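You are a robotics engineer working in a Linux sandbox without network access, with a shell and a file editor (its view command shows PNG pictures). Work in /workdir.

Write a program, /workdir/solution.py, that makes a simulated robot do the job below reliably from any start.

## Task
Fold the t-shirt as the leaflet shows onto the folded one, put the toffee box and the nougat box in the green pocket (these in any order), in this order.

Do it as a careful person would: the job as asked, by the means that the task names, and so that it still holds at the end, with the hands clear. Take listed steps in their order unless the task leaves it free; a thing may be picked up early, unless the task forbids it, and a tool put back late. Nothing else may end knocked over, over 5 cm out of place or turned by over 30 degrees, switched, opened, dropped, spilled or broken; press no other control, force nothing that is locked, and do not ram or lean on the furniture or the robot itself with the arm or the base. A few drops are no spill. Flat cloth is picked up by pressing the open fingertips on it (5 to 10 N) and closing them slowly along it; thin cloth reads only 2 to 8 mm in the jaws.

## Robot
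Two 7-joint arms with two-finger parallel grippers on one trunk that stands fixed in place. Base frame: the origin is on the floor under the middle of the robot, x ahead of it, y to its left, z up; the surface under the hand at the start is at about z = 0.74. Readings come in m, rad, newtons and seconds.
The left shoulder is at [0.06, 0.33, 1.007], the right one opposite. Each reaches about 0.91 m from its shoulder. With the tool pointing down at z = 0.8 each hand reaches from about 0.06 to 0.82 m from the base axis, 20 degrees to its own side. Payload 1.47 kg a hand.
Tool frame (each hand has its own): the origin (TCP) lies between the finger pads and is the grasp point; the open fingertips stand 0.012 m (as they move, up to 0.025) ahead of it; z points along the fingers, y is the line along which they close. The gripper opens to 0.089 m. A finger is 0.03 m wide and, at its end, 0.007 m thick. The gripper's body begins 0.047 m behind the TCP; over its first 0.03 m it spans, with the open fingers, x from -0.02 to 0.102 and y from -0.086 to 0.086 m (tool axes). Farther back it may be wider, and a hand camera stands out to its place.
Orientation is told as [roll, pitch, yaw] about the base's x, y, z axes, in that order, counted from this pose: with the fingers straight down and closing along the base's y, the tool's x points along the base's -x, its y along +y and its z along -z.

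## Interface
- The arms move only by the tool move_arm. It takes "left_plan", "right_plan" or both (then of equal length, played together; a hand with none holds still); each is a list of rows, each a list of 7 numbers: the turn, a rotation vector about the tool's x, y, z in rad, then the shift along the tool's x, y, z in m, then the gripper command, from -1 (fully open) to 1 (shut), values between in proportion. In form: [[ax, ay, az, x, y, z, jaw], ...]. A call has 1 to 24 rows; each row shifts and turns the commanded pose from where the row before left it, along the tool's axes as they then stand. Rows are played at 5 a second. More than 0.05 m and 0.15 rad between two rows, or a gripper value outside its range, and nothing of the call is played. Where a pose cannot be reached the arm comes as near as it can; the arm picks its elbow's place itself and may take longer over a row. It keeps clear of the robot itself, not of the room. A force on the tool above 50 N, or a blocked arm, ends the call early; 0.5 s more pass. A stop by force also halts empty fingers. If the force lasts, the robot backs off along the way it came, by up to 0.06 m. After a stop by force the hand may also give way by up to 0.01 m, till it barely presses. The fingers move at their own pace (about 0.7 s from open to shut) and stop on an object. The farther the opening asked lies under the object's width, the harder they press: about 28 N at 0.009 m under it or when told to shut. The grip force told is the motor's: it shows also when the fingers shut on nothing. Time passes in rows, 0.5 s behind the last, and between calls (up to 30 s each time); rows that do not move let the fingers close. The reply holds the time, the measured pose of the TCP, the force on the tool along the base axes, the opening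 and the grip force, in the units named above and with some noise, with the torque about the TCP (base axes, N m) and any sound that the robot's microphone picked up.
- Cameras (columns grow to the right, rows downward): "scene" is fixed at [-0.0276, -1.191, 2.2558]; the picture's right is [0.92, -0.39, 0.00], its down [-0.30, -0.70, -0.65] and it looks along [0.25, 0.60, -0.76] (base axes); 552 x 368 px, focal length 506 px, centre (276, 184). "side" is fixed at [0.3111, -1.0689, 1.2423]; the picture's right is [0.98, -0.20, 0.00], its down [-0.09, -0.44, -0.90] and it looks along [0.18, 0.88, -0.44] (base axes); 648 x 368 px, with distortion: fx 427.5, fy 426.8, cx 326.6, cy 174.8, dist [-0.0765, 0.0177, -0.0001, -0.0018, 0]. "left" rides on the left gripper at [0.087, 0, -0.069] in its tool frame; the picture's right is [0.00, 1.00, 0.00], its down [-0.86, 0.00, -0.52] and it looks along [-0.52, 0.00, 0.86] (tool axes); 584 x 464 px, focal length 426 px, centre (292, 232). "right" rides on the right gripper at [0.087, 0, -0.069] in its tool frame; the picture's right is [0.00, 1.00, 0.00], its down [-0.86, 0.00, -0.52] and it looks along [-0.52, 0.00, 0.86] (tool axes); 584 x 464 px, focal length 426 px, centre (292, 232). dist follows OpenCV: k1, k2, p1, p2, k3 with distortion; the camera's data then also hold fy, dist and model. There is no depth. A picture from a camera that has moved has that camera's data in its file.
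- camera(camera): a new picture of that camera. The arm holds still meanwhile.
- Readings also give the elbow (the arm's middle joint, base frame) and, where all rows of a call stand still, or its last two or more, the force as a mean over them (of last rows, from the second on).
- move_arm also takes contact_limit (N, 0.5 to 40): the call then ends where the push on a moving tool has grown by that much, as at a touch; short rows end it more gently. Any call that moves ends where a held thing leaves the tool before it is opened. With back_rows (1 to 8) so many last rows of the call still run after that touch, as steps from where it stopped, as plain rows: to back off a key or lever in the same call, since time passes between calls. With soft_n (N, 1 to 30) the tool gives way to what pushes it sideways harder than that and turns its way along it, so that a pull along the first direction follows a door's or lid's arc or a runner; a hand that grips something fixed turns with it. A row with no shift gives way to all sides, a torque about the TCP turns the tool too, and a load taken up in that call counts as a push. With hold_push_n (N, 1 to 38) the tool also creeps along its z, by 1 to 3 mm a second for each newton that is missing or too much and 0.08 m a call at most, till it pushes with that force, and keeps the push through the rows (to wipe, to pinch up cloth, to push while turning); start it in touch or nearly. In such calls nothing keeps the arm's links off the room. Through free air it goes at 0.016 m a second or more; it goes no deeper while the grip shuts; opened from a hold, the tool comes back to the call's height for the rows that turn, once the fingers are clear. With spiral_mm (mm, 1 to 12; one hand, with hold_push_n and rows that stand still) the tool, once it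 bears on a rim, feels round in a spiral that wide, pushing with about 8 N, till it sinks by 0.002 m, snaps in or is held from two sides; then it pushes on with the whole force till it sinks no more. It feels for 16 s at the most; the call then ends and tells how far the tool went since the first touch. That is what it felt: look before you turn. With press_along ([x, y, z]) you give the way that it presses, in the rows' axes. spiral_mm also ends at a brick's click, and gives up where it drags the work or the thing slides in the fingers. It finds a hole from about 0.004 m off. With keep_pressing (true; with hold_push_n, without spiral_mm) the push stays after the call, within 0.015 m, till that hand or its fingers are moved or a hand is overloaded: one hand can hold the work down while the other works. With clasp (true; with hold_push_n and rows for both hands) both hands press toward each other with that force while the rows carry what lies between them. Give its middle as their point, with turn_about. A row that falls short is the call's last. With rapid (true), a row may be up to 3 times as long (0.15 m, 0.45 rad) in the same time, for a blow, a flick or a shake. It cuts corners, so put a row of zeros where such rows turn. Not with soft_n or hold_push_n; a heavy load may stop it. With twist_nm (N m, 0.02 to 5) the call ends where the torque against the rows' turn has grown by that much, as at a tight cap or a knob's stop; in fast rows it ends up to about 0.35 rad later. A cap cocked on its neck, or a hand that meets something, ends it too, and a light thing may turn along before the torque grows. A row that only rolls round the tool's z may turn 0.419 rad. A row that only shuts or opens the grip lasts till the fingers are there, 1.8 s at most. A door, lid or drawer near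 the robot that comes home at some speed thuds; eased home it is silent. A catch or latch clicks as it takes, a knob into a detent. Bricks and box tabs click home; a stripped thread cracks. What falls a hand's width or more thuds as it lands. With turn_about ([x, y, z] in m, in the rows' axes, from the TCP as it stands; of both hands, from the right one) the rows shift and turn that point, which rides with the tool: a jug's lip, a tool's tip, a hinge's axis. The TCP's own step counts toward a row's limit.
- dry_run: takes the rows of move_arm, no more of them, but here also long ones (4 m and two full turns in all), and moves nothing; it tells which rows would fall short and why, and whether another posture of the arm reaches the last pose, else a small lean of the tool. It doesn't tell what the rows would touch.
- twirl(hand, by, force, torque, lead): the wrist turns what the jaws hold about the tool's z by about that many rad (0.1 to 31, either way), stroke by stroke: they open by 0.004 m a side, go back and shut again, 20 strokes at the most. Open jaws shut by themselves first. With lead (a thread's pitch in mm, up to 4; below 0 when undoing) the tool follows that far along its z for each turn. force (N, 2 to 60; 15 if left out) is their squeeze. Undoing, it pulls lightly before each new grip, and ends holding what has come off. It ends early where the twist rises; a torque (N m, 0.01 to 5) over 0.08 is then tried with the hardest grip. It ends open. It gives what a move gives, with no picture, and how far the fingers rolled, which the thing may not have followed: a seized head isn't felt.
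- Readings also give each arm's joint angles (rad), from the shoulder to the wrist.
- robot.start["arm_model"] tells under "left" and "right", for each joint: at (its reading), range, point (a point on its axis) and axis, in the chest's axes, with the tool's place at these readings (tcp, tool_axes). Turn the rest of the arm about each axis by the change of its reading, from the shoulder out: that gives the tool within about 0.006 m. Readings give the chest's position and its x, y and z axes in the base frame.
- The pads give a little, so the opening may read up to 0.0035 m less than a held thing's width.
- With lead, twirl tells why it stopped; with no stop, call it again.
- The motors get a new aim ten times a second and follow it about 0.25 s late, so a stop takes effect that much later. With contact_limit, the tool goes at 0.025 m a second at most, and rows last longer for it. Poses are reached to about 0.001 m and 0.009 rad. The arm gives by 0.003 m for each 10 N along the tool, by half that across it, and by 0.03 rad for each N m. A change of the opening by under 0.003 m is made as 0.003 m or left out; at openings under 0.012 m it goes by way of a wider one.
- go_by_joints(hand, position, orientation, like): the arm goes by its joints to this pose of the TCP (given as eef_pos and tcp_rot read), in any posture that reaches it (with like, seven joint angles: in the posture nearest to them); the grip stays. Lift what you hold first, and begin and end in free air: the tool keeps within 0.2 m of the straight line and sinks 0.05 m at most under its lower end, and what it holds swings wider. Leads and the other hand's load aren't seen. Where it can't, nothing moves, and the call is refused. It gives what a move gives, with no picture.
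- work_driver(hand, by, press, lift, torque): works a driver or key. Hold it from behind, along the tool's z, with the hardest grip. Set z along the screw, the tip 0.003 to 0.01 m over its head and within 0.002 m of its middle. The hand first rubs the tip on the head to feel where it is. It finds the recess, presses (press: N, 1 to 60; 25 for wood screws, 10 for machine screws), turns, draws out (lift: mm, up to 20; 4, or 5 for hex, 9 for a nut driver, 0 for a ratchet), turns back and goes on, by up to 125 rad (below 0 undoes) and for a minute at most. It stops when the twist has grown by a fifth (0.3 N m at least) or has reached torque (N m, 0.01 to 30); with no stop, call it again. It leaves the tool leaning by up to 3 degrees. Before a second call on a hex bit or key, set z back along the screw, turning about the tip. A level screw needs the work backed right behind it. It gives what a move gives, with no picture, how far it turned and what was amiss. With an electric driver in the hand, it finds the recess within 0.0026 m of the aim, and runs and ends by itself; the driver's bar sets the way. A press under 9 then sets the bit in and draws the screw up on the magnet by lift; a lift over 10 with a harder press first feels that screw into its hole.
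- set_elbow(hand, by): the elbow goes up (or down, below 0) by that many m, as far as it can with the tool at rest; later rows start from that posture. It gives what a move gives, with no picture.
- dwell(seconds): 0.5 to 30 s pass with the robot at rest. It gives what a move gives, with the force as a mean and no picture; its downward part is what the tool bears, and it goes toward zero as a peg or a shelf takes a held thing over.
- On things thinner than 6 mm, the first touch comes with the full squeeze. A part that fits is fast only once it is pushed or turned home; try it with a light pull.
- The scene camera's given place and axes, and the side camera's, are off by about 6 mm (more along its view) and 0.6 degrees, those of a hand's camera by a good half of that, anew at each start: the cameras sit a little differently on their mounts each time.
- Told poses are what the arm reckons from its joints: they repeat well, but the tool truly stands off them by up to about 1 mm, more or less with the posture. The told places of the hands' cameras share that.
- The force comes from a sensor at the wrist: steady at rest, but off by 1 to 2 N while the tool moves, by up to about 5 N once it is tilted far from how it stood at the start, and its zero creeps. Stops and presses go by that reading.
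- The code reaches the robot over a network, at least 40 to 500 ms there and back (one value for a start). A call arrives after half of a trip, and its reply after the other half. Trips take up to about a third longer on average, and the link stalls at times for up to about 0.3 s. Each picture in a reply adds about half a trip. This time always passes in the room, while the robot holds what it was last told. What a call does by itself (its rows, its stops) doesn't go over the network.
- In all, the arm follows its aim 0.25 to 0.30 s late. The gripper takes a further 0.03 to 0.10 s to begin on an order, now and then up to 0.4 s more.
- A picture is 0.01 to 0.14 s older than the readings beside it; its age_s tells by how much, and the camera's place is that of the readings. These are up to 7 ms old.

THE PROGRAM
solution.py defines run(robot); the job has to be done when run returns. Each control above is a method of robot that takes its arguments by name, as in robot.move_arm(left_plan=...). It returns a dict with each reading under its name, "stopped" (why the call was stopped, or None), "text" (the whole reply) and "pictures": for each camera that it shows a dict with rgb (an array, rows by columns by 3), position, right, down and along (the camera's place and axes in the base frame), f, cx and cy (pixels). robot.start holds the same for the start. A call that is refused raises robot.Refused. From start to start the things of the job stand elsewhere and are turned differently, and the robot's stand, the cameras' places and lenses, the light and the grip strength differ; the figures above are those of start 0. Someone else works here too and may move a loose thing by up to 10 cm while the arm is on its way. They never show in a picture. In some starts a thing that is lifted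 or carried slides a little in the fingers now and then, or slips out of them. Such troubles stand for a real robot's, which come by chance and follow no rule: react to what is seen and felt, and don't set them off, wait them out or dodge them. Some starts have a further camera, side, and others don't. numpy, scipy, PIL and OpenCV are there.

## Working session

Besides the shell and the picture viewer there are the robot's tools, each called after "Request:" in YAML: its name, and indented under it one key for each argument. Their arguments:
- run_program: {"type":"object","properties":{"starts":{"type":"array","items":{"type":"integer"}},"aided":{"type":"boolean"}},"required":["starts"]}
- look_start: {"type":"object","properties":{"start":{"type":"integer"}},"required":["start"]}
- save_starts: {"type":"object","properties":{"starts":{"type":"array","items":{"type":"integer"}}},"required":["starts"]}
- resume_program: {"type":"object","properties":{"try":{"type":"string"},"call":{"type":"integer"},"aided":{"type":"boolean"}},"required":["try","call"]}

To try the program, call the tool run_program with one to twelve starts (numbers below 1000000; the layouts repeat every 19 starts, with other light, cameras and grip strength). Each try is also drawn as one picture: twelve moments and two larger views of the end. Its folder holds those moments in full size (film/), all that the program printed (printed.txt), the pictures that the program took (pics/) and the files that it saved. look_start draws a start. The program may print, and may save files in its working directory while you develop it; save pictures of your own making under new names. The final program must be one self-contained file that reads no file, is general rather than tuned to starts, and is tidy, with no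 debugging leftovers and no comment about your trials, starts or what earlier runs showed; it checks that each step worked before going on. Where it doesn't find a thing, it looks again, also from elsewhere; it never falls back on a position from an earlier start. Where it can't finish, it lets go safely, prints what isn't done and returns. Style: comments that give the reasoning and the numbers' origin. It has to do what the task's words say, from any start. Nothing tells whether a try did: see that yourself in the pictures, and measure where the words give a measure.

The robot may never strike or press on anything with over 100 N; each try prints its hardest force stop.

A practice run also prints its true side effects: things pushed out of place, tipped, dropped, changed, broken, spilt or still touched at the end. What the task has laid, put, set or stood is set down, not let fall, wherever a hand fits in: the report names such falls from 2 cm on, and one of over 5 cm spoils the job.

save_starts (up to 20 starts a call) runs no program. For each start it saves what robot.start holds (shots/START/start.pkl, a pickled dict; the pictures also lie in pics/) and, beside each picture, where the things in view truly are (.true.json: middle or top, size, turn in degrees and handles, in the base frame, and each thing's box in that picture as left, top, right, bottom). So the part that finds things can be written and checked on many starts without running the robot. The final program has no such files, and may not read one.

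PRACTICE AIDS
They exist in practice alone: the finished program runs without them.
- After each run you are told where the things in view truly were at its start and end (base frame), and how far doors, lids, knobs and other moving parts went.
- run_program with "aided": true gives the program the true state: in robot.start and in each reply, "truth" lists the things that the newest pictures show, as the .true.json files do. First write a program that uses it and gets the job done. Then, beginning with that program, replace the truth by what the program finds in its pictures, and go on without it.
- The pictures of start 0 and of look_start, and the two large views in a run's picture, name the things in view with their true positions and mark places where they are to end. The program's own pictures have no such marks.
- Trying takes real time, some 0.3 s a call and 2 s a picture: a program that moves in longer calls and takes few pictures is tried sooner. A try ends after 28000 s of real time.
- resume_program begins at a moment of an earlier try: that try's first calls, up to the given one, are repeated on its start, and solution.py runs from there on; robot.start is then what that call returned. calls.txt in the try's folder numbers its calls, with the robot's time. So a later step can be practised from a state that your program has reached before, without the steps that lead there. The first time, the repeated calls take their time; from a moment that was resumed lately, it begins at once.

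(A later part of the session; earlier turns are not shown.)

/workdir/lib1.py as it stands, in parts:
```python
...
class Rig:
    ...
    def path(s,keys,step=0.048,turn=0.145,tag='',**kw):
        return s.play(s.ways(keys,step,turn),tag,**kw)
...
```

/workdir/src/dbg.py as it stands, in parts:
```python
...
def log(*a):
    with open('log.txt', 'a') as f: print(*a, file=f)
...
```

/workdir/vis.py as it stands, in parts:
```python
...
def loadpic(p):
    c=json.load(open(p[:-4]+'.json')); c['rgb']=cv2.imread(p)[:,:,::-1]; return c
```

Request:
run_program:
  starts: [0,13,2,5,12,3,15,7,9,18,1,14]
  aided: true

```text
start 0: the program ran to its end; ended at 42 s after 19 calls; force stops 0; side effects: none; picture: runs/014_start0/film.png
truly, at the start (base frame, m): red t-shirt middle [0.451, -0.03, 0.742], its own corners (two of the hem, then the upper outer ends) [[0.219, 0.137, 0.742], [0.22, -0.196, 0.742], [0.566, -0.282, 0.743], [0.566, 0.223, 0.743]], the middle of its top edge [0.654, -0.03, 0.742], 100% lying open; toffee box middle [0.327, 0.28, 0.751], turned 23.0 degrees; green pocket top [0.54, -0.488, 0.744], turned -84.0 degrees; nougat box middle [0.463, 0.385, 0.75], turned 177.0 degrees; gift tray middle [0.399, -0.501, 0.754], turned -84.0 degrees; folded red t-shirt middle [0.361, -0.504, 0.754], turned -85.0 degrees
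truly, at the end (base frame, m): red t-shirt middle [0.453, -0.027, 0.744], its own corners (two of the hem, then the upper outer ends) [[0.227, -0.088, 0.758], [0.225, 0.083, 0.742], [0.563, 0.192, 0.742], [0.573, -0.005, 0.747]], the middle of its top edge [0.653, -0.055, 0.742], 77% lying open; toffee box middle [0.327, 0.28, 0.751], turned 23.0 degrees; green pocket top [0.54, -0.488, 0.744], turned -84.0 degrees; nougat box middle [0.463, 0.385, 0.75], turned 177.0 degrees; folding leaflet middle [0.763, -0.41, 0.873], turned -88.0 degrees; folded red t-shirt middle [0.361, -0.504, 0.754], turned -85.0 degrees; gift tray middle [0.399, -0.501, 0.754], turned -84.0 degrees
a hand fell short of its aim

start 13: the program ran to its end; ended at 176 s after 75 calls; force stops 0; side effects: none; picture: runs/014_start13/film.png
truly, at the start (base frame, m): red t-shirt middle [0.551, -0.03, 0.742], its own corners (two of the hem, then the upper outer ends) [[0.319, 0.137, 0.742], [0.32, -0.196, 0.742], [0.666, -0.282, 0.743], [0.666, 0.223, 0.743]], the middle of its top edge [0.754, -0.03, 0.742], 100% lying open; toffee box middle [0.403, 0.303, 0.751], turned -105.0 degrees; green pocket top [0.652, -0.517, 0.744], turned -105.0 degrees; nougat box middle [0.674, 0.319, 0.75], turned -43.0 degrees; folded red t-shirt middle [0.478, -0.471, 0.754], turned -105.0 degrees; gift tray middle [0.515, -0.481, 0.754], turned -105.0 degrees; folding leaflet middle [0.865, -0.456, 0.873], turned -89.0 degrees
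truly, at the end (base frame, m): red t-shirt middle [0.459, -0.466, 0.781], its own corners (two of the hem, then the upper outer ends) [[0.562, -0.432, 0.769], [0.507, -0.531, 0.766], [0.5, -0.453, 0.77], [0.521, -0.512, 0.781]], the middle of its top edge [0.57, -0.497, 0.77], 30% lying open; toffee box middle [0.403, 0.303, 0.751], turned -105.0 degrees; green pocket top [0.652, -0.517, 0.744], turned -105.0 degrees; nougat box middle [0.674, 0.319, 0.75], turned -43.0 degrees; folding leaflet middle [0.865, -0.456, 0.873], turned -89.0 degrees; gift tray middle [0.515, -0.481, 0.754], turned -105.0 degrees; folded red t-shirt middle [0.478, -0.471, 0.754], turned -105.0 degrees
the green pocket is not in view

start 2: the program ran to its end; ended at 165 s after 77 calls; force stops 0; side effects: none; picture: runs/014_start2/film.png
truly, at the start (base frame, m): red t-shirt middle [0.425, 0.097, 0.742], its own corners (two of the hem, then the upper outer ends) [[0.195, 0.266, 0.742], [0.192, -0.067, 0.742], [0.537, -0.156, 0.743], [0.542, 0.348, 0.743]], the middle of its top edge [0.628, 0.095, 0.742], 100% lying open; toffee box middle [0.385, 0.421, 0.751], turned 1.0 degrees; green pocket top [0.534, -0.363, 0.744], turned -93.0 degrees; nougat box middle [0.572, 0.394, 0.75], turned 129.0 degrees; gift tray middle [0.393, -0.356, 0.754], turned -93.0 degrees; folded red t-shirt middle [0.355, -0.354, 0.754], turned -93.0 degrees; folding leaflet middle [0.746, -0.304, 0.873], turned -86.0 degrees
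truly, at the end (base frame, m): red t-shirt middle [0.326, -0.362, 0.779], its own corners (two of the hem, then the upper outer ends) [[0.361, -0.291, 0.775], [0.365, -0.457, 0.756], [0.375, -0.331, 0.769], [0.387, -0.423, 0.779]], the middle of its top edge [0.461, -0.371, 0.767], 32% lying open; toffee box middle [0.385, 0.421, 0.751], turned 1.0 degrees; green pocket top [0.534, -0.363, 0.744], turned -93.0 degrees; nougat box middle [0.572, 0.394, 0.75], turned 129.0 degrees; folding leaflet middle [0.746, -0.304, 0.873], turned -86.0 degrees; gift tray middle [0.393, -0.356, 0.754], turned -93.0 degrees; folded red t-shirt middle [0.355, -0.354, 0.754], turned -93.0 degrees
the green pocket is not in view

start 5: the program ran to its end; ended at 263 s after 125 calls; force stops 0; side effects: none; picture: runs/014_start5/film.png
truly, at the start (base frame, m): red t-shirt middle [0.451, -0.08, 0.742], its own corners (two of the hem, then the upper outer ends) [[0.22, 0.087, 0.742], [0.22, -0.246, 0.742], [0.566, -0.332, 0.743], [0.566, 0.173, 0.743]], the middle of its top edge [0.654, -0.08, 0.742], 100% lying open; toffee box middle [0.287, 0.231, 0.751], turned -164.0 degrees; green pocket top [0.553, -0.501, 0.744], turned -85.0 degrees; nougat box middle [0.554, 0.21, 0.75], turned -5.0 degrees; folded red t-shirt middle [0.374, -0.517, 0.754], turned -85.0 degrees; gift tray middle [0.412, -0.514, 0.754], turned -85.0 degrees
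truly, at the end (base frame, m): red t-shirt middle [0.346, -0.522, 0.778], its own corners (two of the hem, then the upper outer ends) [[0.432, -0.444, 0.773], [0.44, -0.575, 0.769], [0.364, -0.457, 0.782], [0.42, -0.556, 0.786]], the middle of its top edge [0.46, -0.525, 0.766], 27% lying open; toffee box middle [0.543, -0.46, 0.755], turned 95.0 degrees; green pocket top [0.552, -0.502, 0.744], turned -85.0 degrees; nougat box middle [0.556, -0.571, 0.754], turned -84.0 degrees; gift tray middle [0.411, -0.515, 0.754], turned -85.0 degrees; folded red t-shirt middle [0.372, -0.518, 0.754], turned -85.0 degrees; folding leaflet middle [0.762, -0.542, 0.873], turned -86.0 degrees

start 12: the program ran to its end; ended at 184 s after 75 calls; force stops 0; side effects: none; picture: runs/014_start12/film.png
truly, at the start (base frame, m): red t-shirt middle [0.501, -0.08, 0.742], its own corners (two of the hem, then the upper outer ends) [[0.27, 0.087, 0.742], [0.27, -0.246, 0.742], [0.616, -0.332, 0.743], [0.616, 0.173, 0.743]], the middle of its top edge [0.704, -0.08, 0.742], 100% lying open; toffee box middle [0.547, 0.208, 0.751], turned 86.0 degrees; green pocket top [0.592, -0.516, 0.744], turned -84.0 degrees; nougat box middle [0.616, 0.3, 0.75], turned 22.0 degrees; folded red t-shirt middle [0.413, -0.534, 0.754], turned -84.0 degrees; gift tray middle [0.451, -0.531, 0.754], turned -84.0 degrees; folding leaflet middle [0.782, -0.491, 0.873], turned -94.0 degrees
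truly, at the end (base frame, m): red t-shirt middle [0.399, -0.53, 0.778], its own corners (two of the hem, then the upper outer ends) [[0.468, -0.442, 0.771], [0.484, -0.592, 0.771], [0.442, -0.513, 0.771], [0.463, -0.548, 0.786]], the middle of its top edge [0.515, -0.508, 0.766], 32% lying open; toffee box middle [0.547, 0.208, 0.751], turned 86.0 degrees; green pocket top [0.592, -0.516, 0.744], turned -84.0 degrees; nougat box middle [0.616, 0.3, 0.75], turned 22.0 degrees; folding leaflet middle [0.782, -0.491, 0.873], turned -94.0 degrees; gift tray middle [0.451, -0.531, 0.754], turned -84.0 degrees; folded red t-shirt middle [0.413, -0.534, 0.754], turned -84.0 degrees
the green pocket is not in view

start 3: the program ran to its end; ended at 192 s after 72 calls; force stops 0; side effects: none; picture: runs/014_start3/film.png
truly, at the start (base frame, m): red t-shirt middle [0.501, 0.07, 0.742], its own corners (two of the hem, then the upper outer ends) [[0.269, 0.237, 0.742], [0.27, -0.096, 0.742], [0.616, -0.182, 0.743], [0.616, 0.323, 0.743]], the middle of its top edge [0.704, 0.07, 0.742], 100% lying open; toffee box middle [0.464, 0.47, 0.751], turned -37.0 degrees; green pocket top [0.631, -0.384, 0.744], turned -89.0 degrees; nougat box middle [0.529, 0.359, 0.75], turned -178.0 degrees
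truly, at the end (base frame, m): red t-shirt middle [0.439, -0.386, 0.781], its own corners (two of the hem, then the upper outer ends) [[0.516, -0.308, 0.768], [0.517, -0.445, 0.769], [0.47, -0.372, 0.768], [0.508, -0.403, 0.777]], the middle of its top edge [0.557, -0.396, 0.769], 30% lying open; toffee box middle [0.464, 0.47, 0.751], turned -37.0 degrees; green pocket top [0.631, -0.384, 0.744], turned -89.0 degrees; nougat box middle [0.529, 0.359, 0.75], turned -178.0 degrees; folding leaflet middle [0.807, -0.383, 0.873], turned -92.0 degrees; gift tray middle [0.49, -0.388, 0.754], turned -89.0 degrees; folded red t-shirt middle [0.452, -0.388, 0.754], turned -89.0 degrees
the green pocket is not in view

start 15: the program ran to its end; ended at 165 s after 75 calls; force stops 0; side effects: none; picture: runs/014_start15/film.png
truly, at the start (base frame, m): red t-shirt middle [0.451, -0.08, 0.742], its own corners (two of the hem, then the upper outer ends) [[0.22, 0.087, 0.742], [0.22, -0.246, 0.742], [0.566, -0.332, 0.743], [0.566, 0.173, 0.743]], the middle of its top edge [0.654, -0.08, 0.742], 100% lying open; toffee box middle [0.43, 0.218, 0.751], turned -171.0 degrees; green pocket top [0.55, -0.513, 0.744], turned -95.0 degrees; nougat box middle [0.343, 0.15, 0.75], turned -100.0 degrees; folded red t-shirt middle [0.371, -0.495, 0.754], turned -96.0 degrees; gift tray middle [0.409, -0.5, 0.754], turned -95.0 degrees; folding leaflet middle [0.764, -0.446, 0.873], turned -86.0 degrees
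truly, at the end (base frame, m): red t-shirt middle [0.36, -0.49, 0.783], its own corners (two of the hem, then the upper outer ends) [[0.447, -0.416, 0.767], [0.422, -0.549, 0.772], [0.395, -0.47, 0.786], [0.432, -0.517, 0.781]], the middle of its top edge [0.467, -0.507, 0.766], 27% lying open; toffee box middle [0.43, 0.218, 0.751], turned -171.0 degrees; green pocket top [0.55, -0.513, 0.744], turned -95.0 degrees; nougat box middle [0.343, 0.15, 0.75], turned -100.0 degrees; folding leaflet middle [0.764, -0.446, 0.873], turned -86.0 degrees; gift tray middle [0.409, -0.5, 0.754], turned -95.0 degrees; folded red t-shirt middle [0.371, -0.495, 0.754], turned -96.0 degrees
the green pocket is not in view

start 7: the program ran to its end; ended at 259 s after 99 calls; force stops 0; side effects: tee is still touched; picture: runs/014_start7/film.png
truly, at the start (base frame, m): red t-shirt middle [0.516, -0.004, 0.742], its own corners (two of the hem, then the upper outer ends) [[0.285, 0.164, 0.742], [0.284, -0.169, 0.742], [0.63, -0.257, 0.743], [0.632, 0.248, 0.743]], the middle of its top edge [0.719, -0.005, 0.742], 100% lying open; toffee box middle [0.4, 0.322, 0.751], turned -11.0 degrees; green pocket top [0.611, -0.52, 0.744], turned -98.0 degrees; nougat box middle [0.648, 0.279, 0.75], turned 157.0 degrees
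truly, at the end (base frame, m): red t-shirt middle [0.497, -0.015, 0.751], its own corners (two of the hem, then the upper outer ends) [[0.388, 0.018, 0.744], [0.377, -0.041, 0.743], [0.492, 0.026, 0.755], [0.466, -0.069, 0.745]], the middle of its top edge [0.392, -0.007, 0.742], 27% lying open; toffee box middle [0.4, 0.322, 0.751], turned -11.0 degrees; green pocket top [0.611, -0.52, 0.744], turned -98.0 degrees; nougat box middle [0.648, 0.279, 0.75], turned 157.0 degrees; folding leaflet middle [0.789, -0.455, 0.873], turned -90.0 degrees; gift tray middle [0.471, -0.499, 0.754], turned -98.0 degrees; folded red t-shirt middle [0.433, -0.493, 0.754], turned -99.0 degrees
a hand has no hold on the cloth

start 9: the program ran to its end; ended at 167 s after 75 calls; force stops 0; side effects: none; picture: runs/014_start9/film.png
truly, at the start (base frame, m): red t-shirt middle [0.434, 0.046, 0.742], its own corners (two of the hem, then the upper outer ends) [[0.205, 0.217, 0.742], [0.2, -0.116, 0.742], [0.545, -0.208, 0.743], [0.553, 0.296, 0.743]], the middle of its top edge [0.637, 0.043, 0.742], 100% lying open; toffee box middle [0.304, 0.283, 0.751], turned -48.0 degrees; green pocket top [0.574, -0.419, 0.744], turned -95.0 degrees; nougat box middle [0.425, 0.348, 0.75], turned 63.0 degrees; folded red t-shirt middle [0.395, -0.403, 0.754], turned -95.0 degrees; gift tray middle [0.433, -0.407, 0.754], turned -95.0 degrees; folding leaflet middle [0.763, -0.392, 0.873], turned -87.0 degrees
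truly, at the end (base frame, m): red t-shirt middle [0.38, -0.403, 0.779], its own corners (two of the hem, then the upper outer ends) [[0.487, -0.302, 0.752], [0.473, -0.469, 0.776], [0.421, -0.386, 0.774], [0.426, -0.453, 0.797]], the middle of its top edge [0.491, -0.424, 0.766], 29% lying open; toffee box middle [0.304, 0.283, 0.751], turned -48.0 degrees; green pocket top [0.574, -0.419, 0.744], turned -95.0 degrees; nougat box middle [0.425, 0.348, 0.75], turned 63.0 degrees; folding leaflet middle [0.763, -0.392, 0.873], turned -87.0 degrees; gift tray middle [0.433, -0.407, 0.754], turned -95.0 degrees; folded red t-shirt middle [0.395, -0.403, 0.754], turned -95.0 degrees
the green pocket is not in view

start 18: the program ran to its end; ended at 191 s after 85 calls; force stops 0; side effects: none; picture: runs/014_start18/film.png
truly, at the start (base frame, m): red t-shirt middle [0.605, 0.106, 0.742], its own corners (two of the hem, then the upper outer ends) [[0.367, 0.264, 0.742], [0.38, -0.069, 0.742], [0.729, -0.141, 0.743], [0.71, 0.363, 0.743]], the middle of its top edge [0.808, 0.114, 0.742], 100% lying open; toffee box middle [0.58, 0.473, 0.751], turned -167.0 degrees; green pocket top [0.695, -0.339, 0.744], turned -89.0 degrees; nougat box middle [0.516, 0.333, 0.75], turned 28.0 degrees; folded red t-shirt middle [0.515, -0.342, 0.754], turned -89.0 degrees; gift tray middle [0.553, -0.342, 0.754], turned -89.0 degrees
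truly, at the end (base frame, m): red t-shirt middle [0.506, -0.343, 0.781], its own corners (two of the hem, then the upper outer ends) [[0.59, -0.246, 0.776], [0.585, -0.403, 0.774], [0.54, -0.312, 0.773], [0.586, -0.382, 0.789]], the middle of its top edge [0.617, -0.349, 0.77], 29% lying open; toffee box middle [0.58, 0.473, 0.751], turned -167.0 degrees; green pocket top [0.695, -0.339, 0.744], turned -89.0 degrees; nougat box middle [0.516, 0.333, 0.75], turned 28.0 degrees; folding leaflet middle [0.89, -0.376, 0.873], turned -100.0 degrees; gift tray middle [0.553, -0.342, 0.754], turned -89.0 degrees; folded red t-shirt middle [0.515, -0.342, 0.754], turned -89.0 degrees
the green pocket is not in view

start 1: the program ran to its end; ended at 245 s after 87 calls; force stops 0; side effects: none; picture: runs/014_start1/film.png
truly, at the start (base frame, m): red t-shirt middle [0.601, 0.12, 0.742], its own corners (two of the hem, then the upper outer ends) [[0.369, 0.287, 0.742], [0.37, -0.046, 0.742], [0.716, -0.132, 0.743], [0.716, 0.373, 0.743]], the middle of its top edge [0.804, 0.12, 0.742], 100% lying open; toffee box middle [0.58, 0.372, 0.751], turned -148.0 degrees; green pocket top [0.708, -0.336, 0.744], turned -84.0 degrees; nougat box middle [0.741, 0.452, 0.75], turned 68.0 degrees; folded red t-shirt middle [0.529, -0.355, 0.754], turned -84.0 degrees; gift tray middle [0.567, -0.351, 0.754], turned -84.0 degrees
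truly, at the end (base frame, m): red t-shirt middle [0.525, -0.35, 0.777], its own corners (two of the hem, then the upper outer ends) [[0.597, -0.228, 0.757], [0.607, -0.387, 0.769], [0.562, -0.324, 0.77], [0.609, -0.38, 0.782]], the middle of its top edge [0.641, -0.335, 0.766], 30% lying open; toffee box middle [0.58, 0.372, 0.751], turned -148.0 degrees; green pocket top [0.708, -0.336, 0.744], turned -84.0 degrees; nougat box middle [0.741, 0.452, 0.75], turned 68.0 degrees; folding leaflet middle [0.901, -0.328, 0.873], turned -89.0 degrees; gift tray middle [0.567, -0.351, 0.754], turned -84.0 degrees; folded red t-shirt middle [0.529, -0.355, 0.754], turned -84.0 degrees
the green pocket is not in view

start 14: the program ran to its end; ended at 42 s after 19 calls; force stops 0; side effects: none; picture: runs/014_start14/film.png
truly, at the start (base frame, m): red t-shirt middle [0.451, 0.02, 0.742], its own corners (two of the hem, then the upper outer ends) [[0.219, 0.187, 0.742], [0.22, -0.146, 0.742], [0.566, -0.232, 0.743], [0.566, 0.273, 0.743]], the middle of its top edge [0.654, 0.02, 0.742], 100% lying open; toffee box middle [0.268, 0.323, 0.751], turned -149.0 degrees; green pocket top [0.568, -0.384, 0.744], turned -92.0 degrees; nougat box middle [0.661, 0.258, 0.75], turned 41.0 degrees; folded red t-shirt middle [0.388, -0.376, 0.754], turned -93.0 degrees; gift tray middle [0.427, -0.378, 0.754], turned -92.0 degrees; folding leaflet middle [0.764, -0.372, 0.873], turned -87.0 degrees
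truly, at the end (base frame, m): red t-shirt middle [0.451, 0.003, 0.744], its own corners (two of the hem, then the upper outer ends) [[0.222, -0.049, 0.748], [0.219, 0.128, 0.742], [0.562, 0.219, 0.742], [0.569, 0.034, 0.748]], the middle of its top edge [0.652, -0.027, 0.742], 77% lying open; toffee box middle [0.268, 0.323, 0.751], turned -149.0 degrees; green pocket top [0.568, -0.384, 0.744], turned -92.0 degrees; nougat box middle [0.661, 0.258, 0.75], turned 41.0 degrees; folding leaflet middle [0.764, -0.372, 0.873], turned -87.0 degrees; folded red t-shirt middle [0.388, -0.376, 0.754], turned -93.0 degrees; gift tray middle [0.427, -0.378, 0.754], turned -92.0 degrees
a hand fell short of its aim
```

```bash
cd /workdir; cat vis.py mont.py; for s in 0 14; do echo == $s; tail -12 runs/014_start$s/log.txt | cut -c1-230; done; echo; grep -n "MISHAP\|TROUBLE\|still\|^packet\|^strip" runs/014_start7/log.txt | grep -v "err" | cut -c1-200
```

```text
import numpy as np, cv2, pickle, json, glob
def project(c,P):
    P=np.asarray(P,float)-np.asarray(c['position'])
    z=P@np.asarray(c['along']); x=P@np.asarray(c['right'])/z; y=P@np.asarray(c['down'])/z
    if 'dist' in c:
        k1,k2,p1,p2,k3=c['dist']; r2=x*x+y*y; g=1+k1*r2+k2*r2*r2+k3*r2**3
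        x,y=x*g+2*p1*x*y+p2*(r2+2*x*x), y*g+p1*(r2+2*y*y)+2*p2*x*y
    u=c['f']*x+c['cx']; v=c.get('fy',c['f'])*y+c['cy']
    u=np.where(z>0.01,u,-1e4)
    return u,v
def top(c,z=0.742,x0=0.1,x1=1.1,y0=-0.8,y1=0.8,res=0.002,grid=True):
    xs=np.arange(x1,x0,-res); ys=np.arange(y1,y0,-res)
    X,Y=np.meshgrid(xs,ys,indexing='ij')
    u,v=project(c,np.stack([X,Y,X*0+z],-1))
    im=cv2.remap(np.ascontiguousarray(c['rgb'][:,:,::-1]),(u-.5).astype(np.float32),(v-.5).astype(np.float32),cv2.INTER_LINEAR)
    if grid:
        for x in np.arange(np.ceil(x0*10)/10,x1,.1):
            r=int(round((x1-x)/res)); im[r:r+1,::4]=(255,255,0); cv2.putText(im,f'{x:.1f}',(0,r),0,.4,(255,0,0))
        for y in np.arange(np.ceil(y0*10)/10,y1,.1):
            r=int(round((y1-y)/res)); im[::4,r:r+1]=(255,255,0); cv2.putText(im,f'{y:.1f}',(r,10),0,.4,(255,0,0))
    return im
def load(s): return pickle.load(open(f'/workdir/shots/{s}/start.pkl','rb'))
def loadpic(p):
    c=json.load(open(p[:-4]+'.json')); c['rgb']=cv2.imread(p)[:,:,::-1]; return c
import sys,cv2,glob,numpy as np,os
def mont(fs,out,cols=3,w=540):
    ims=[]
    for f in fs:
        im=cv2.imread(f) if isinstance(f,str) else f
        h=int(w*.8); s=min(w/im.shape[1],h/im.shape[0]); im=cv2.resize(im,None,fx=s,fy=s,interpolation=cv2.INTER_AREA if s<1 else cv2.INTER_CUBIC)
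        c=np.zeros((h,w,3),np.uint8); c[:im.shape[0],:im.shape[1]]=im[:h,:w]
        if isinstance(f,str): cv2.putText(c,os.path.basename(f)[:-4],(3,16),0,.55,(0,255,255),2)
        ims.append(c)
    while len(ims)%cols: ims.append(ims[0]*0)
    cv2.imwrite(out,np.vstack([np.hstack(ims[i:i+cols]) for i in range(0,len(ims),cols)]))
if __name__=='__main__':
    d=sorted(glob.glob('/workdir/runs/'+sys.argv[1]+'*'))[-1]
    pats=sys.argv[4:] or ['*']
    fs=[f for p in pats for f in sorted(glob.glob(d+'/pics/'+p+'.png')) if not os.path.basename(f).startswith('000')]
    mont(fs,'/workdir/v/a.png',int(sys.argv[2]),int(sys.argv[3]))
== 0
face_down:484<fold_shirt:664 l t 38.4 [ 0.622 -0.167  0.818] err [ -2.   4. -17.] F [0.3, -0.1, 0.0] gap 0.03 0.1 clear 0.146 (3,5) q [ 0.8  1.3 -0.1  0.4  0.1  1.3 -2.4] 
face_down:484<fold_shirt:664 r t 38.4 [ 0.236 -0.169  0.834] err [0. 1. 1.] F [0.0, 0.0, -0.1] gap 0.0305 0.1 clear 0.146 (3,5) q [ 0.4 -0.8  0.4  3.   0.3  0.9  0.5] 
face_down:484<fold_shirt:664 l t 39.2 [ 0.622 -0.167  0.821] err [ -2.   4. -14.] F [-0.1, -0.2, 0.6] gap 0.03 0.1 clear 0.147 (3,5) q [ 0.7  1.2 -0.1  0.5  0.1  1.3 -2.4] 
face_down:484<fold_shirt:664 r t 39.2 [ 0.236 -0.17   0.834] err [0. 0. 1.] F [-0.2, 0.2, -0.2] gap 0.0305 0.0 clear 0.147 (3,5) q [ 0.4 -0.8  0.4  3.   0.3  0.9  0.5] 
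MISHAP a hand fell short of its aim
let_go:185<fold_shirt:671 l t 40.1 [ 0.622 -0.167  0.821] err [0. 0. 0.] F [0.2, -0.1, 0.4] gap 0.0396 0.1 clear 0.147 (3,5) q [ 0.7  1.2 -0.1  0.5  0.1  1.3 -2.4] 
let_go:185<fold_shirt:671 r t 40.1 [ 0.236 -0.17   0.834] err [0. 0. 1.] F [0.0, 0.0, -0.3] gap 0.0403 0.1 clear 0.147 (3,5) q [ 0.4 -0.8  0.4  3.   0.3  0.9  0.5] 
let_go:187<fold_shirt:671 l t 40.9 [ 0.62  -0.164  0.85 ] err [  -2.    2. -100.] F [0.3, 0.4, -1.0] gap 0.0396 0.0 clear 0.148 (3,5) q [ 0.7  1.3 -0.1  0.4  0.1  1.4 -2.4] 
let_go:187<fold_shirt:671 r t 40.9 [ 0.235 -0.169  0.873] err [ -0.   0. -77.] F [0.1, 0.4, 0.1] gap 0.0403 0.0 clear 0.148 (3,5) q [ 0.4 -0.8  0.3  2.9  0.3  1.1  0.5] 
let_go:187<fold_shirt:671 l t 42.5 [ 0.619 -0.164  0.861] err [ -3.   3. -89.] F [0.2, -0.3, 0.3] gap 0.0401 0.1 clear 0.148 (3,5) q [ 0.7  1.2 -0.1  0.4  0.1  1.4 -2.4] 
let_go:187<fold_shirt:671 r t 42.5 [ 0.235 -0.17   0.886] err [ -0.   0. -64.] F [0.2, 0.3, -0.2] gap 0.0403 0.1 clear 0.148 (3,5) q [ 0.4 -0.9  0.3  2.9  0.3  1.1  0.5] 
TROUBLE a hand fell short of its aim
== 14
face_down:484<fold_shirt:664 l t 37.8 [ 0.626 -0.131  0.82 ] err [ -1.   4. -16.] F [0.3, 0.1, -0.6] gap 0.0297 0.1 clear 0.140 (3,5) q [ 0.7  1.2 -0.1  0.4  0.1  1.4 -2.5] 
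face_down:484<fold_shirt:664 r t 37.8 [ 0.235 -0.136  0.831] err [-0. -0.  0.] F [-0.1, 0.2, 0.1] gap 0.0297 0.1 clear 0.140 (3,5) q [ 0.4 -0.6  0.5  2.9  0.4  0.9  0.6] 
face_down:484<fold_shirt:664 l t 39.4 [ 0.625 -0.131  0.822] err [ -2.   3. -14.] F [0.1, -0.1, -0.2] gap 0.0297 0.1 clear 0.140 (3,5) q [ 0.7  1.2 -0.1  0.4  0.1  1.4 -2.5] 
face_down:484<fold_shirt:664 r t 39.4 [ 0.236 -0.136  0.831] err [-0. -0.  1.] F [-0.2, 0.2, 0.1] gap 0.0297 0.0 clear 0.140 (3,5) q [ 0.4 -0.6  0.5  2.9  0.4  0.9  0.6] 
MISHAP a hand fell short of its aim
let_go:185<fold_shirt:671 l t 40.5 [ 0.625 -0.132  0.822] err [ 0. -0.  0.] F [0.4, -0.2, -0.2] gap 0.0396 0.1 clear 0.140 (3,5) q [ 0.7  1.2 -0.1  0.4  0.1  1.4 -2.5] 
let_go:185<fold_shirt:671 r t 40.5 [ 0.236 -0.136  0.831] err [-0. -0.  1.] F [-0.1, 0.2, 0.1] gap 0.0396 0.1 clear 0.140 (3,5) q [ 0.4 -0.6  0.5  2.9  0.4  0.9  0.6] 
let_go:187<fold_shirt:671 l t 41.5 [ 0.625 -0.13   0.835] err [  -0.    1. -115.] F [-0.2, 0.1, -0.7] gap 0.0396 0.1 clear 0.140 (3,5) q [ 0.7  1.2 -0.1  0.4  0.1  1.4 -2.5] 
let_go:187<fold_shirt:671 r t 41.5 [ 0.236 -0.136  0.87 ] err [ -0.  -0. -80.] F [0.0, 0.3, 0.2] gap 0.0396 0.0 clear 0.140 (3,5) q [ 0.4 -0.7  0.4  2.8  0.3  1.   0.6] 
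let_go:187<fold_shirt:671 l t 42.4 [ 0.623 -0.13   0.843] err [  -2.    2. -107.] F [-0.1, -0.2, -0.3] gap 0.0396 0.0 clear 0.139 (3,5) q [ 0.7  1.2 -0.1  0.4  0.1  1.5 -2.5] 
let_go:187<fold_shirt:671 r t 42.4 [ 0.236 -0.135  0.884] err [ -0.   0. -66.] F [0.4, -0.1, 0.0] gap 0.0396 0.1 clear 0.139 (3,5) q [ 0.4 -0.8  0.4  2.8  0.3  1.1  0.6] 
TROUBLE a hand fell short of its aim

9:still (np.int64(0), np.int64(0))
28:still (np.int64(0), np.int64(0))
44:strip 0.8500155737241364 [ 0.275 -0.022] widths [0.183, 0.188, 0.182, 0.184, 0.184] max 0.190 len 0.444
49:still (np.int64(0), np.int64(0))
67:packet 3.6 [ 0.609 -0.019] w 0.186 maxw 0.192 maxl 0.216 logo None
75:packet 178.8 [ 0.483 -0.013] w 0.186 maxw 0.190 maxl 0.215 logo None
78:packet -7.7 [ 0.431 -0.49 ] w 0.176 maxw 0.179 maxl 0.218 logo [ 0.416 -0.486]
79:packet -1.6 [ 0.484 -0.012] w 0.186 maxw 0.190 maxl 0.214 logo None
82:still (np.int64(0), np.int64(0))
86:MISHAP a hand has no hold on the cloth
96:packet 176.9 [ 0.485 -0.012] w 0.186 maxw 0.188 maxl 0.215 logo None
99:packet -8.0 [ 0.431 -0.489] w 0.175 maxw 0.179 maxl 0.218 logo [ 0.416 -0.486]
100:packet -3.6 [ 0.485 -0.012] w 0.186 maxw 0.188 maxl 0.214 logo None
103:still (np.int64(0), np.int64(0))
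107:MISHAP a hand has no hold on the cloth
117:packet 174.8 [ 0.488 -0.012] w 0.187 maxw 0.189 maxl 0.215 logo None
120:packet -8.0 [ 0.431 -0.489] w 0.175 maxw 0.179 maxl 0.218 logo [ 0.416 -0.485]
121:packet -5.6 [ 0.488 -0.011] w 0.187 maxw 0.189 maxl 0.214 logo None
124:still (np.int64(0), np.int64(0))
128:MISHAP a hand has no hold on the cloth
138:packet 174.2 [ 0.488 -0.011] w 0.187 maxw 0.189 maxl 0.215 logo None
141:packet -8.0 [ 0.431 -0.489] w 0.175 maxw 0.179 maxl 0.218 logo [ 0.416 -0.486]
142:packet -6.0 [ 0.488 -0.011] w 0.187 maxw 0.189 maxl 0.215 logo None
145:still (np.int64(0), np.int64(0))
149:MISHAP a hand has no hold on the cloth
150:TROUBLE a hand has no hold on the cloth
```

```bash
cd /workdir && cat > snaps.py <<'EOF'
import sys, vis, mont, cv2, numpy as np, os, re
# usage: snaps.py RUN tag z half px starts
run, tag, z, half, px = sys.argv[1], sys.argv[2], float(sys.argv[3]), float(sys.argv[4]), int(sys.argv[5])
import glob
ds = sorted(glob.glob('runs/%s_start*' % run), key=lambda d: int(d.split('start')[1]))
if len(sys.argv) > 6: ds = ['runs/%s_start%s' % (run, s) for s in sys.argv[6].split(',')]
ims = []
for d in ds:
    for t in tag.split(','):
        f = '%s/snap_%s.png' % (d, t)
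        if not os.path.exists(f): continue
        p = vis.loadpic(f)
        pos, al = np.array(p['position']), np.array(p['along'])
        c = pos + al * (z - pos[2]) / al[2]
        n = px
        xs = c[0] + half - (np.arange(n) + .5) * 2 * half / n; ys = c[1] + half - (np.arange(n) + .5) * 2 * half / n
        off = np.stack([xs[:, None] + 0 * ys[None, :] - pos[0], ys[None, :] + 0 * xs[:, None] - pos[1], np.full((n, n), z - pos[2])], -1)
        dp = off @ al; col = p['cx'] + p['f'] * (off @ np.array(p['right'])) / dp - .5; row = p['cy'] + p['f'] * (off @ np.array(p['down'])) / dp - .5
        im = cv2.remap(np.ascontiguousarray(p['rgb']), col.astype(np.float32), row.astype(np.float32), cv2.INTER_CUBIC)
        im = np.ascontiguousarray(im[..., ::-1]); cv2.putText(im, d.split('start')[1] + ' ' + t, (4, 16), 0, .5, (0, 255, 255), 1)
        ims.append(im)
cols = max(1, 1500 // px)
while len(ims) % cols and len(ims) > cols: ims.append(np.zeros_like(ims[0]))
cv2.imwrite('v/a.png', np.vstack([np.hstack(ims[i:i + cols]) for i in range(0, len(ims), cols)]))
EOF
python3 snaps.py 014 final 0.78 0.19 370
```

```text
(no output)
```

View /workdir/v/a.png

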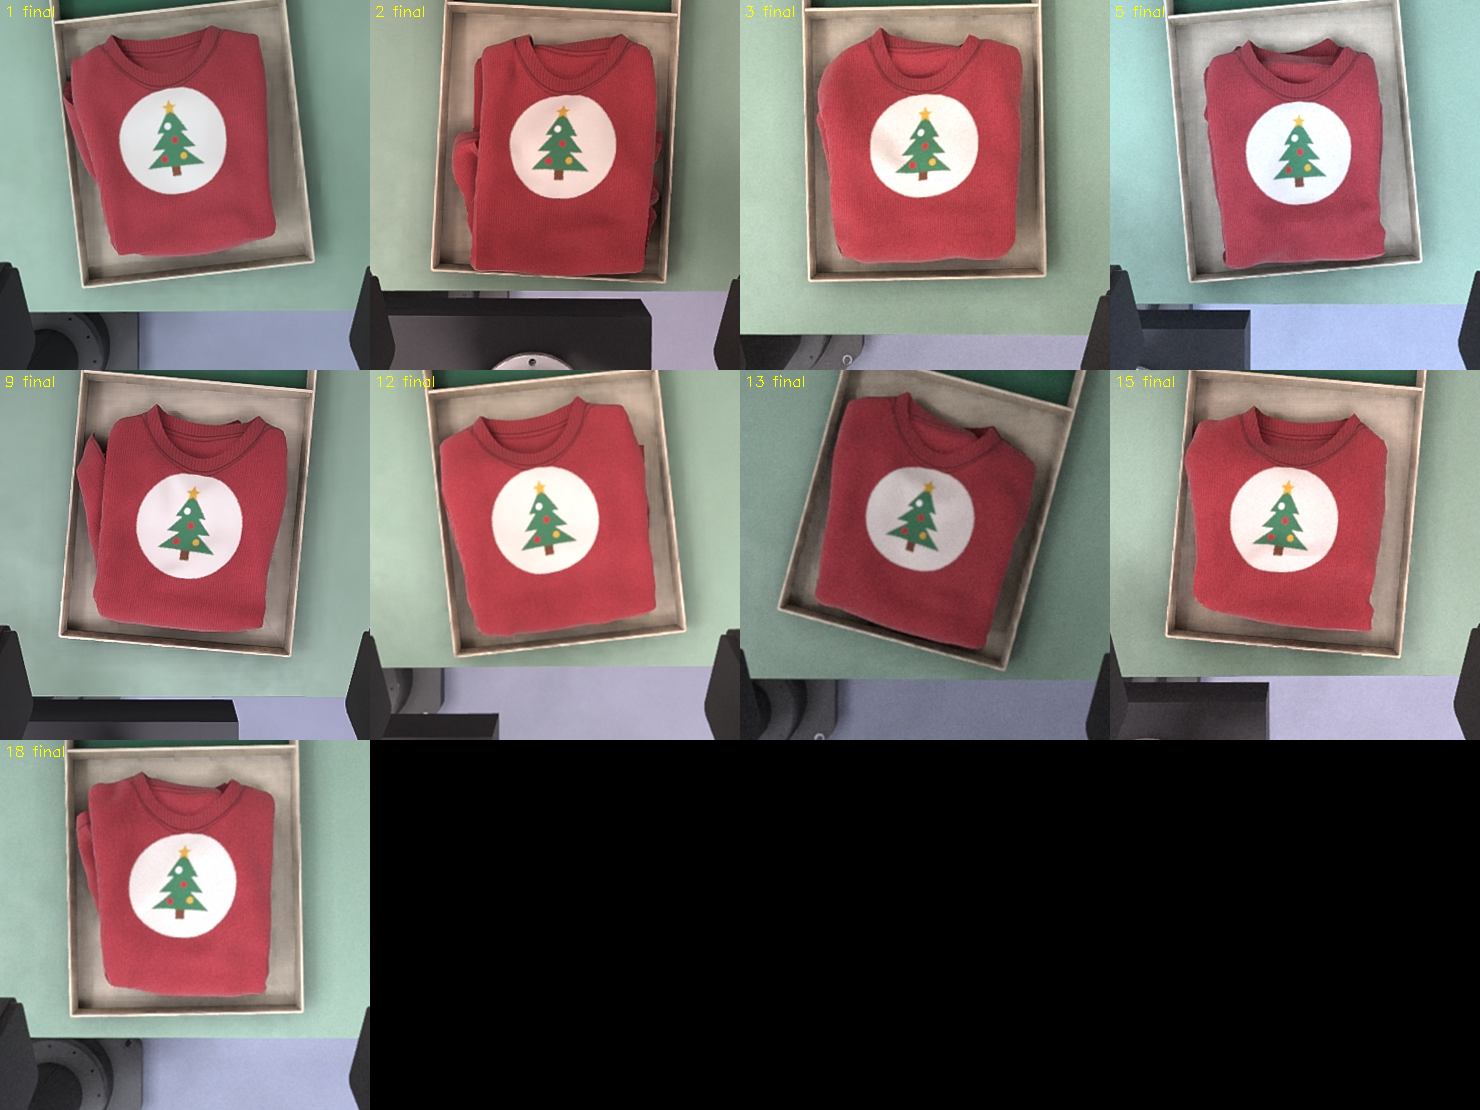

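```bash
cd /workdir && cat > summ.py <<'EOF'
import sys, glob, re
run = sys.argv[1]; pat = re.compile(sys.argv[2])
order = sys.argv[3].split(',') if len(sys.argv) > 3 else sorted((d.split('start')[1] for d in glob.glob('runs/%s_start*' % run)), key=int)
for s in order:
    print('==', s)
    for l in open('runs/%s_start%s/log.txt' % (run, s)):
        if pat.search(l): print('  ', re.sub(r'(\d\.\d{3})\d+', r'\1', re.sub(r' +', ' ', l.rstrip())).replace('np.float64', '').replace('np.int64', '')[:int(sys.argv[4]) if len(sys.argv) > 4 else 200])
EOF
python3 summ.py 014 '^(variant|strip|packet|TRUTH (hem_to|lifted|final))' 13,2,5,12,3,15,9,18,1 | grep -v "logo None" 
```

```text
== 13
   variant {'sleeve': (0.03, 0.022, 0, 10, 10, 0.008, 0.014, 0.05), 'fin': (0.04, 0.03, 45, 0.078, 'left'), 'taper': 0, 'hem_short': 0.015}
   TRUTH hem_to_collar top 0.773 mid [0.548, -0.054, 0.747] [ 0.316 -0.073 0.751 0.326 -0.023 0.758 0.661 -0.09 0.762 0.665 0.006 0.748] [0.747, -0.068, 0.742]
   strip -0.341 [ 0.307 -0.054] widths [0.178, 0.179, 0.185, 0.186, 0.184] max 0.190 len 0.451
   packet -14.2 [ 0.471 -0.472] w 0.177 maxw 0.180 maxl 0.219 logo [ 0.458 -0.466]
   TRUTH lifted top 1.015 mid [0.501, -0.055, 0.907] [ 0.489 -0.001 0.801 0.493 -0.096 0.818 0.495 -0.023 0.866 0.515 -0.1 0.848] [0.516, -0.048, 0.786]
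   packet -13.1 [ 0.466 -0.47 ] w 0.194 maxw 0.212 maxl 0.245 logo [ 0.466 -0.467]
   TRUTH final top 0.806 mid [0.459, -0.466, 0.781] [ 0.562 -0.432 0.769 0.507 -0.531 0.766 0.5 -0.453 0.77 0.521 -0.512 0.781] [0.57, -0.497, 0.77]
== 2
   variant {'sleeve': (0.038, 0.03, 0, 25, -20, 0.004, 0.014, 0.05), 'fin': (0.04, 0.03, 45, 0.052, 'left'), 'taper': 0, 'hem_short': 0.015}
   TRUTH hem_to_collar top 0.773 mid [0.417, 0.053, 0.747] [0.192 0.034 0.749 0.192 0.086 0.753 0.523 0.001 0.756 0.531 0.116 0.746] [0.617, 0.054, 0.742]
   strip -0.170 [0.181 0.053] widths [0.181, 0.182, 0.181, 0.181, 0.18] max 0.185 len 0.448
   packet -2.0 [ 0.351 -0.354] w 0.177 maxw 0.181 maxl 0.220 logo [ 0.336 -0.352]
   TRUTH lifted top 1.03 mid [0.51, 0.043, 0.921] [ 0.498 0.13 0.854 0.458 -0.032 0.847 0.515 0.079 0.87 0.513 -0.021 0.87 ] [0.516, 0.035, 0.786]
   packet 4.3 [ 0.339 -0.358] w 0.202 maxw 0.219 maxl 0.254 logo [ 0.35 -0.363]
   TRUTH final top 0.801 mid [0.326, -0.362, 0.779] [ 0.361 -0.291 0.775 0.365 -0.457 0.756 0.375 -0.331 0.769 0.387 -0.423 0.779] [0.461, -0.371, 0.767]
== 5
   variant {'sleeve': (0.038, 0.03, 0.02, 28, -20, 0.004, 0.014, 0.05), 'fin': (0.04, 0.03, 28, 0.068, 'left'), 'taper': 0, 'hem_short': 0.015}
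   TRUTH hem_to_collar top 0.768 mid [0.446, -0.118, 0.747] [ 0.219 -0.132 0.752 0.221 -0.092 0.754 0.543 -0.182 0.765 0.558 -0.047 0.746] [0.645, -0.115, 0.742]
   strip -0.511 [ 0.212 -0.12 ] widths [0.175, 0.178, 0.174, 0.17, 0.167] max 0.179 len 0.441
   packet 5.6 [ 0.367 -0.522] w 0.174 maxw 0.179 maxl 0.217 logo [ 0.352 -0.522]
   TRUTH lifted top 1.009 mid [0.498, -0.119, 0.904] [ 0.489 -0.06 0.795 0.486 -0.17 0.803 0.495 -0.057 0.886 0.507 -0.186 0.864] [0.512, -0.136, 0.784]
   packet 3.6 [ 0.358 -0.523] w 0.172 maxw 0.182 maxl 0.232 logo [ 0.357 -0.526]
   TRUTH final top 0.801 mid [0.348, -0.521, 0.779] [ 0.431 -0.446 0.775 0.441 -0.573 0.769 0.365 -0.457 0.782 0.422 -0.554 0.787] [0.464, -0.524, 0.767]
== 12
   variant {'sleeve': (0.03, 0.022, 0.02, 28, -20, 0.004, 0.014, 0.04), 'fin': (0.04, 0.03, 45, 0.066, 'right'), 'taper': 0, 'hem_short': 0.015}
   TRUTH hem_to_collar top 0.779 mid [0.503, -0.098, 0.747] [ 0.273 -0.127 0.748 0.281 -0.058 0.754 0.623 -0.124 0.752 0.62 -0.049 0.746] [0.702, -0.103, 0.742]
   strip -1.197 [ 0.27 -0.087] widths [0.188, 0.192, 0.193, 0.192, 0.19] max 0.195 len 0.445
   packet 6.9 [ 0.41 -0.528] w 0.175 maxw 0.178 maxl 0.217 logo [ 0.395 -0.528]
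   TRUTH lifted top 1.0 mid [0.502, -0.083, 0.895] [ 0.492 0.007 0.787 0.485 -0.143 0.793 0.508 -0.059 0.858 0.515 -0.128 0.857] [0.516, -0.08, 0.777]
   packet 9.7 [ 0.407 -0.523] w 0.201 maxw 0.215 maxl 0.236 logo [ 0.405 -0.518]
   TRUTH final top 0.797 mid [0.399, -0.53, 0.778] [ 0.468 -0.442 0.771 0.484 -0.592 0.771 0.442 -0.513 0.771 0.463 -0.548 0.786] [0.515, -0.508, 0.766]
== 3
   variant {'sleeve': (0.038, 0.03, 0.035, 28, -20, 0.004, 0.02, 0.05), 'fin': (0.04, 0.03, 28, 0.068, 'both'), 'taper': 0, 'hem_short': 0.015}
   TRUTH hem_to_collar top 0.783 mid [0.498, 0.029, 0.748] [0.268 0.005 0.748 0.279 0.048 0.75 0.599 0.004 0.768 0.611 0.086 0.746] [0.698, 0.027, 0.742]
   strip -1.193 [0.258 0.034] widths [0.18, 0.182, 0.182, 0.182, 0.187] max 0.188 len 0.451
   packet 1.6 [ 0.447 -0.384] w 0.179 maxw 0.183 maxl 0.221 logo [ 0.432 -0.383]
   TRUTH lifted top 1.013 mid [0.502, 0.025, 0.899] [ 0.498 0.104 0.798 0.487 -0.026 0.802 0.497 0.052 0.86 0.517 -0.015 0.845] [0.525, 0.018, 0.779]
   packet 2.4 [ 0.447 -0.384] w 0.198 maxw 0.214 maxl 0.243 logo [ 0.447 -0.385]
   TRUTH final top 0.809 mid [0.439, -0.386, 0.781] [ 0.516 -0.308 0.768 0.517 -0.445 0.769 0.47 -0.372 0.768 0.508 -0.403 0.777] [0.557, -0.396, 0.769]
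== 15
   variant {'sleeve': (0.03, 0.022, 0, 10, 10, 0.008, 0.014, 0.05), 'fin': (0.04, 0.03, 45, 0.066, 'left'), 'taper': 0.008, 'hem_short': 0.015}
   TRUTH hem_to_collar top 0.779 mid [0.446, -0.101, 0.747] [ 0.219 -0.126 0.759 0.227 -0.072 0.75 0.549 -0.133 0.759 0.571 -0.047 0.746] [0.646, -0.105, 0.742]
   strip -1.189 [ 0.217 -0.096] widths [0.18, 0.188, 0.188, 0.192, 0.187] max 0.193 len 0.443
   packet -4.5 [ 0.373 -0.494] w 0.177 maxw 0.181 maxl 0.220 logo [ 0.357 -0.491]
   TRUTH lifted top 1.017 mid [0.522, -0.101, 0.909] [ 0.519 -0.025 0.78 0.513 -0.147 0.817 0.526 -0.076 0.879 0.537 -0.144 0.856] [0.548, -0.107, 0.798]
   packet -2.0 [ 0.369 -0.488] w 0.192 maxw 0.208 maxl 0.227 logo [ 0.368 -0.483]
   TRUTH final top 0.808 mid [0.36, -0.49, 0.783] [ 0.447 -0.416 0.767 0.422 -0.549 0.772 0.395 -0.47 0.786 0.432 -0.517 0.781] [0.467, -0.507, 0.766]
== 9
   variant {'sleeve': (0.038, 0.03, 0.02, 28, -20, 0.004, 0.014, 0.05), 'fin': (0.04, 0.03, 45, 0.052, 'left'), 'taper': 0.008, 'hem_short': 0.015}
   TRUTH hem_to_collar top 0.787 mid [0.427, 0.002, 0.747] [ 0.2 -0.018 0.748 0.202 0.036 0.76 0.543 -0.028 0.756 0.543 0.06 0.746] [0.627, 0.001, 0.742]
   strip -0.682 [0.2 0.006] widths [0.174, 0.178, 0.18, 0.184, 0.183] max 0.188 len 0.443
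   packet -4.3 [ 0.398 -0.403] w 0.175 maxw 0.180 maxl 0.218 logo [ 0.382 -0.401]
   TRUTH lifted top 1.012 mid [0.514, 0.003, 0.907] [ 0.519 0.104 0.794 0.493 -0.046 0.798 0.518 0.032 0.875 0.528 -0.051 0.865] [0.535, -0.008, 0.795]
   packet -0.8 [ 0.393 -0.401] w 0.195 maxw 0.217 maxl 0.232 logo [ 0.387 -0.407]
   TRUTH final top 0.802 mid [0.38, -0.403, 0.779] [ 0.487 -0.302 0.752 0.473 -0.469 0.776 0.421 -0.386 0.774 0.426 -0.453 0.797] [0.491, -0.424, 0.766]
== 18
   variant {'sleeve': (0.03, 0.022, 0.02, 28, -20, 0.004, 0.014, 0.04), 'fin': (0.04, 0.03, 28, 0.068, 'left'), 'taper': 0.008, 'hem_short': 0.015}
   TRUTH hem_to_collar top 0.777 mid [0.601, 0.064, 0.747] [0.372 0.062 0.753 0.379 0.106 0.76 0.713 0.025 0.757 0.718 0.137 0.748] [0.799, 0.048, 0.742]
   strip -0.852 [0.369 0.06 ] widths [0.168, 0.175, 0.178, 0.176, 0.17] max 0.179 len 0.443
   packet 1.2 [ 0.51 -0.348] w 0.174 maxw 0.180 maxl 0.215 logo [ 0.497 -0.347]
   TRUTH lifted top 1.009 mid [0.508, -0.014, 0.897] [ 0.5 0.056 0.777 0.494 -0.063 0.803 0.511 0.021 0.865 0.517 -0.071 0.84 ] [0.526, -0.014, 0.781]
   packet 5.3 [ 0.511 -0.346] w 0.180 maxw 0.206 maxl 0.238 logo [ 0.511 -0.347]
   TRUTH final top 0.804 mid [0.506, -0.343, 0.781] [ 0.59 -0.246 0.776 0.585 -0.403 0.774 0.54 -0.312 0.773 0.586 -0.382 0.789] [0.617, -0.349, 0.77]
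== 1
   variant {'sleeve': (0.038, 0.03, 0.035, 28, -20, 0.004, 0.02, 0.05), 'fin': (0.04, 0.03, 45, 0.066, 'right'), 'taper': 0.008, 'hem_short': 0.015}
   TRUTH hem_to_collar top 0.786 mid [0.592, 0.066, 0.747] [0.367 0.056 0.748 0.369 0.089 0.761 0.713 0.052 0.758 0.71 0.139 0.746] [0.79, 0.064, 0.742]
   strip 2.215 [0.362 0.052] widths [0.167, 0.175, 0.177, 0.176, 0.168] max 0.178 len 0.440
   packet 7.1 [ 0.529 -0.358] w 0.175 maxw 0.179 maxl 0.217 logo [ 0.512 -0.358]
   TRUTH lifted top 1.003 mid [0.505, -0.008, 0.893] [ 0.501 0.064 0.777 0.489 -0.049 0.793 0.501 0.017 0.85 0.517 -0.072 0.847] [0.525, -0.004, 0.781]
   packet 11.8 [ 0.531 -0.351] w 0.184 maxw 0.210 maxl 0.239 logo [ 0.532 -0.348]
   TRUTH final top 0.8 mid [0.525, -0.35, 0.777] [ 0.597 -0.228 0.757 0.607 -0.387 0.769 0.562 -0.324 0.77 0.609 -0.38 0.782] [0.641, -0.335, 0.766]
```

```bash
cd /workdir && python3 snaps.py 014 hem_to_collar 0.745 0.25 300
```

```text
(no output)
```

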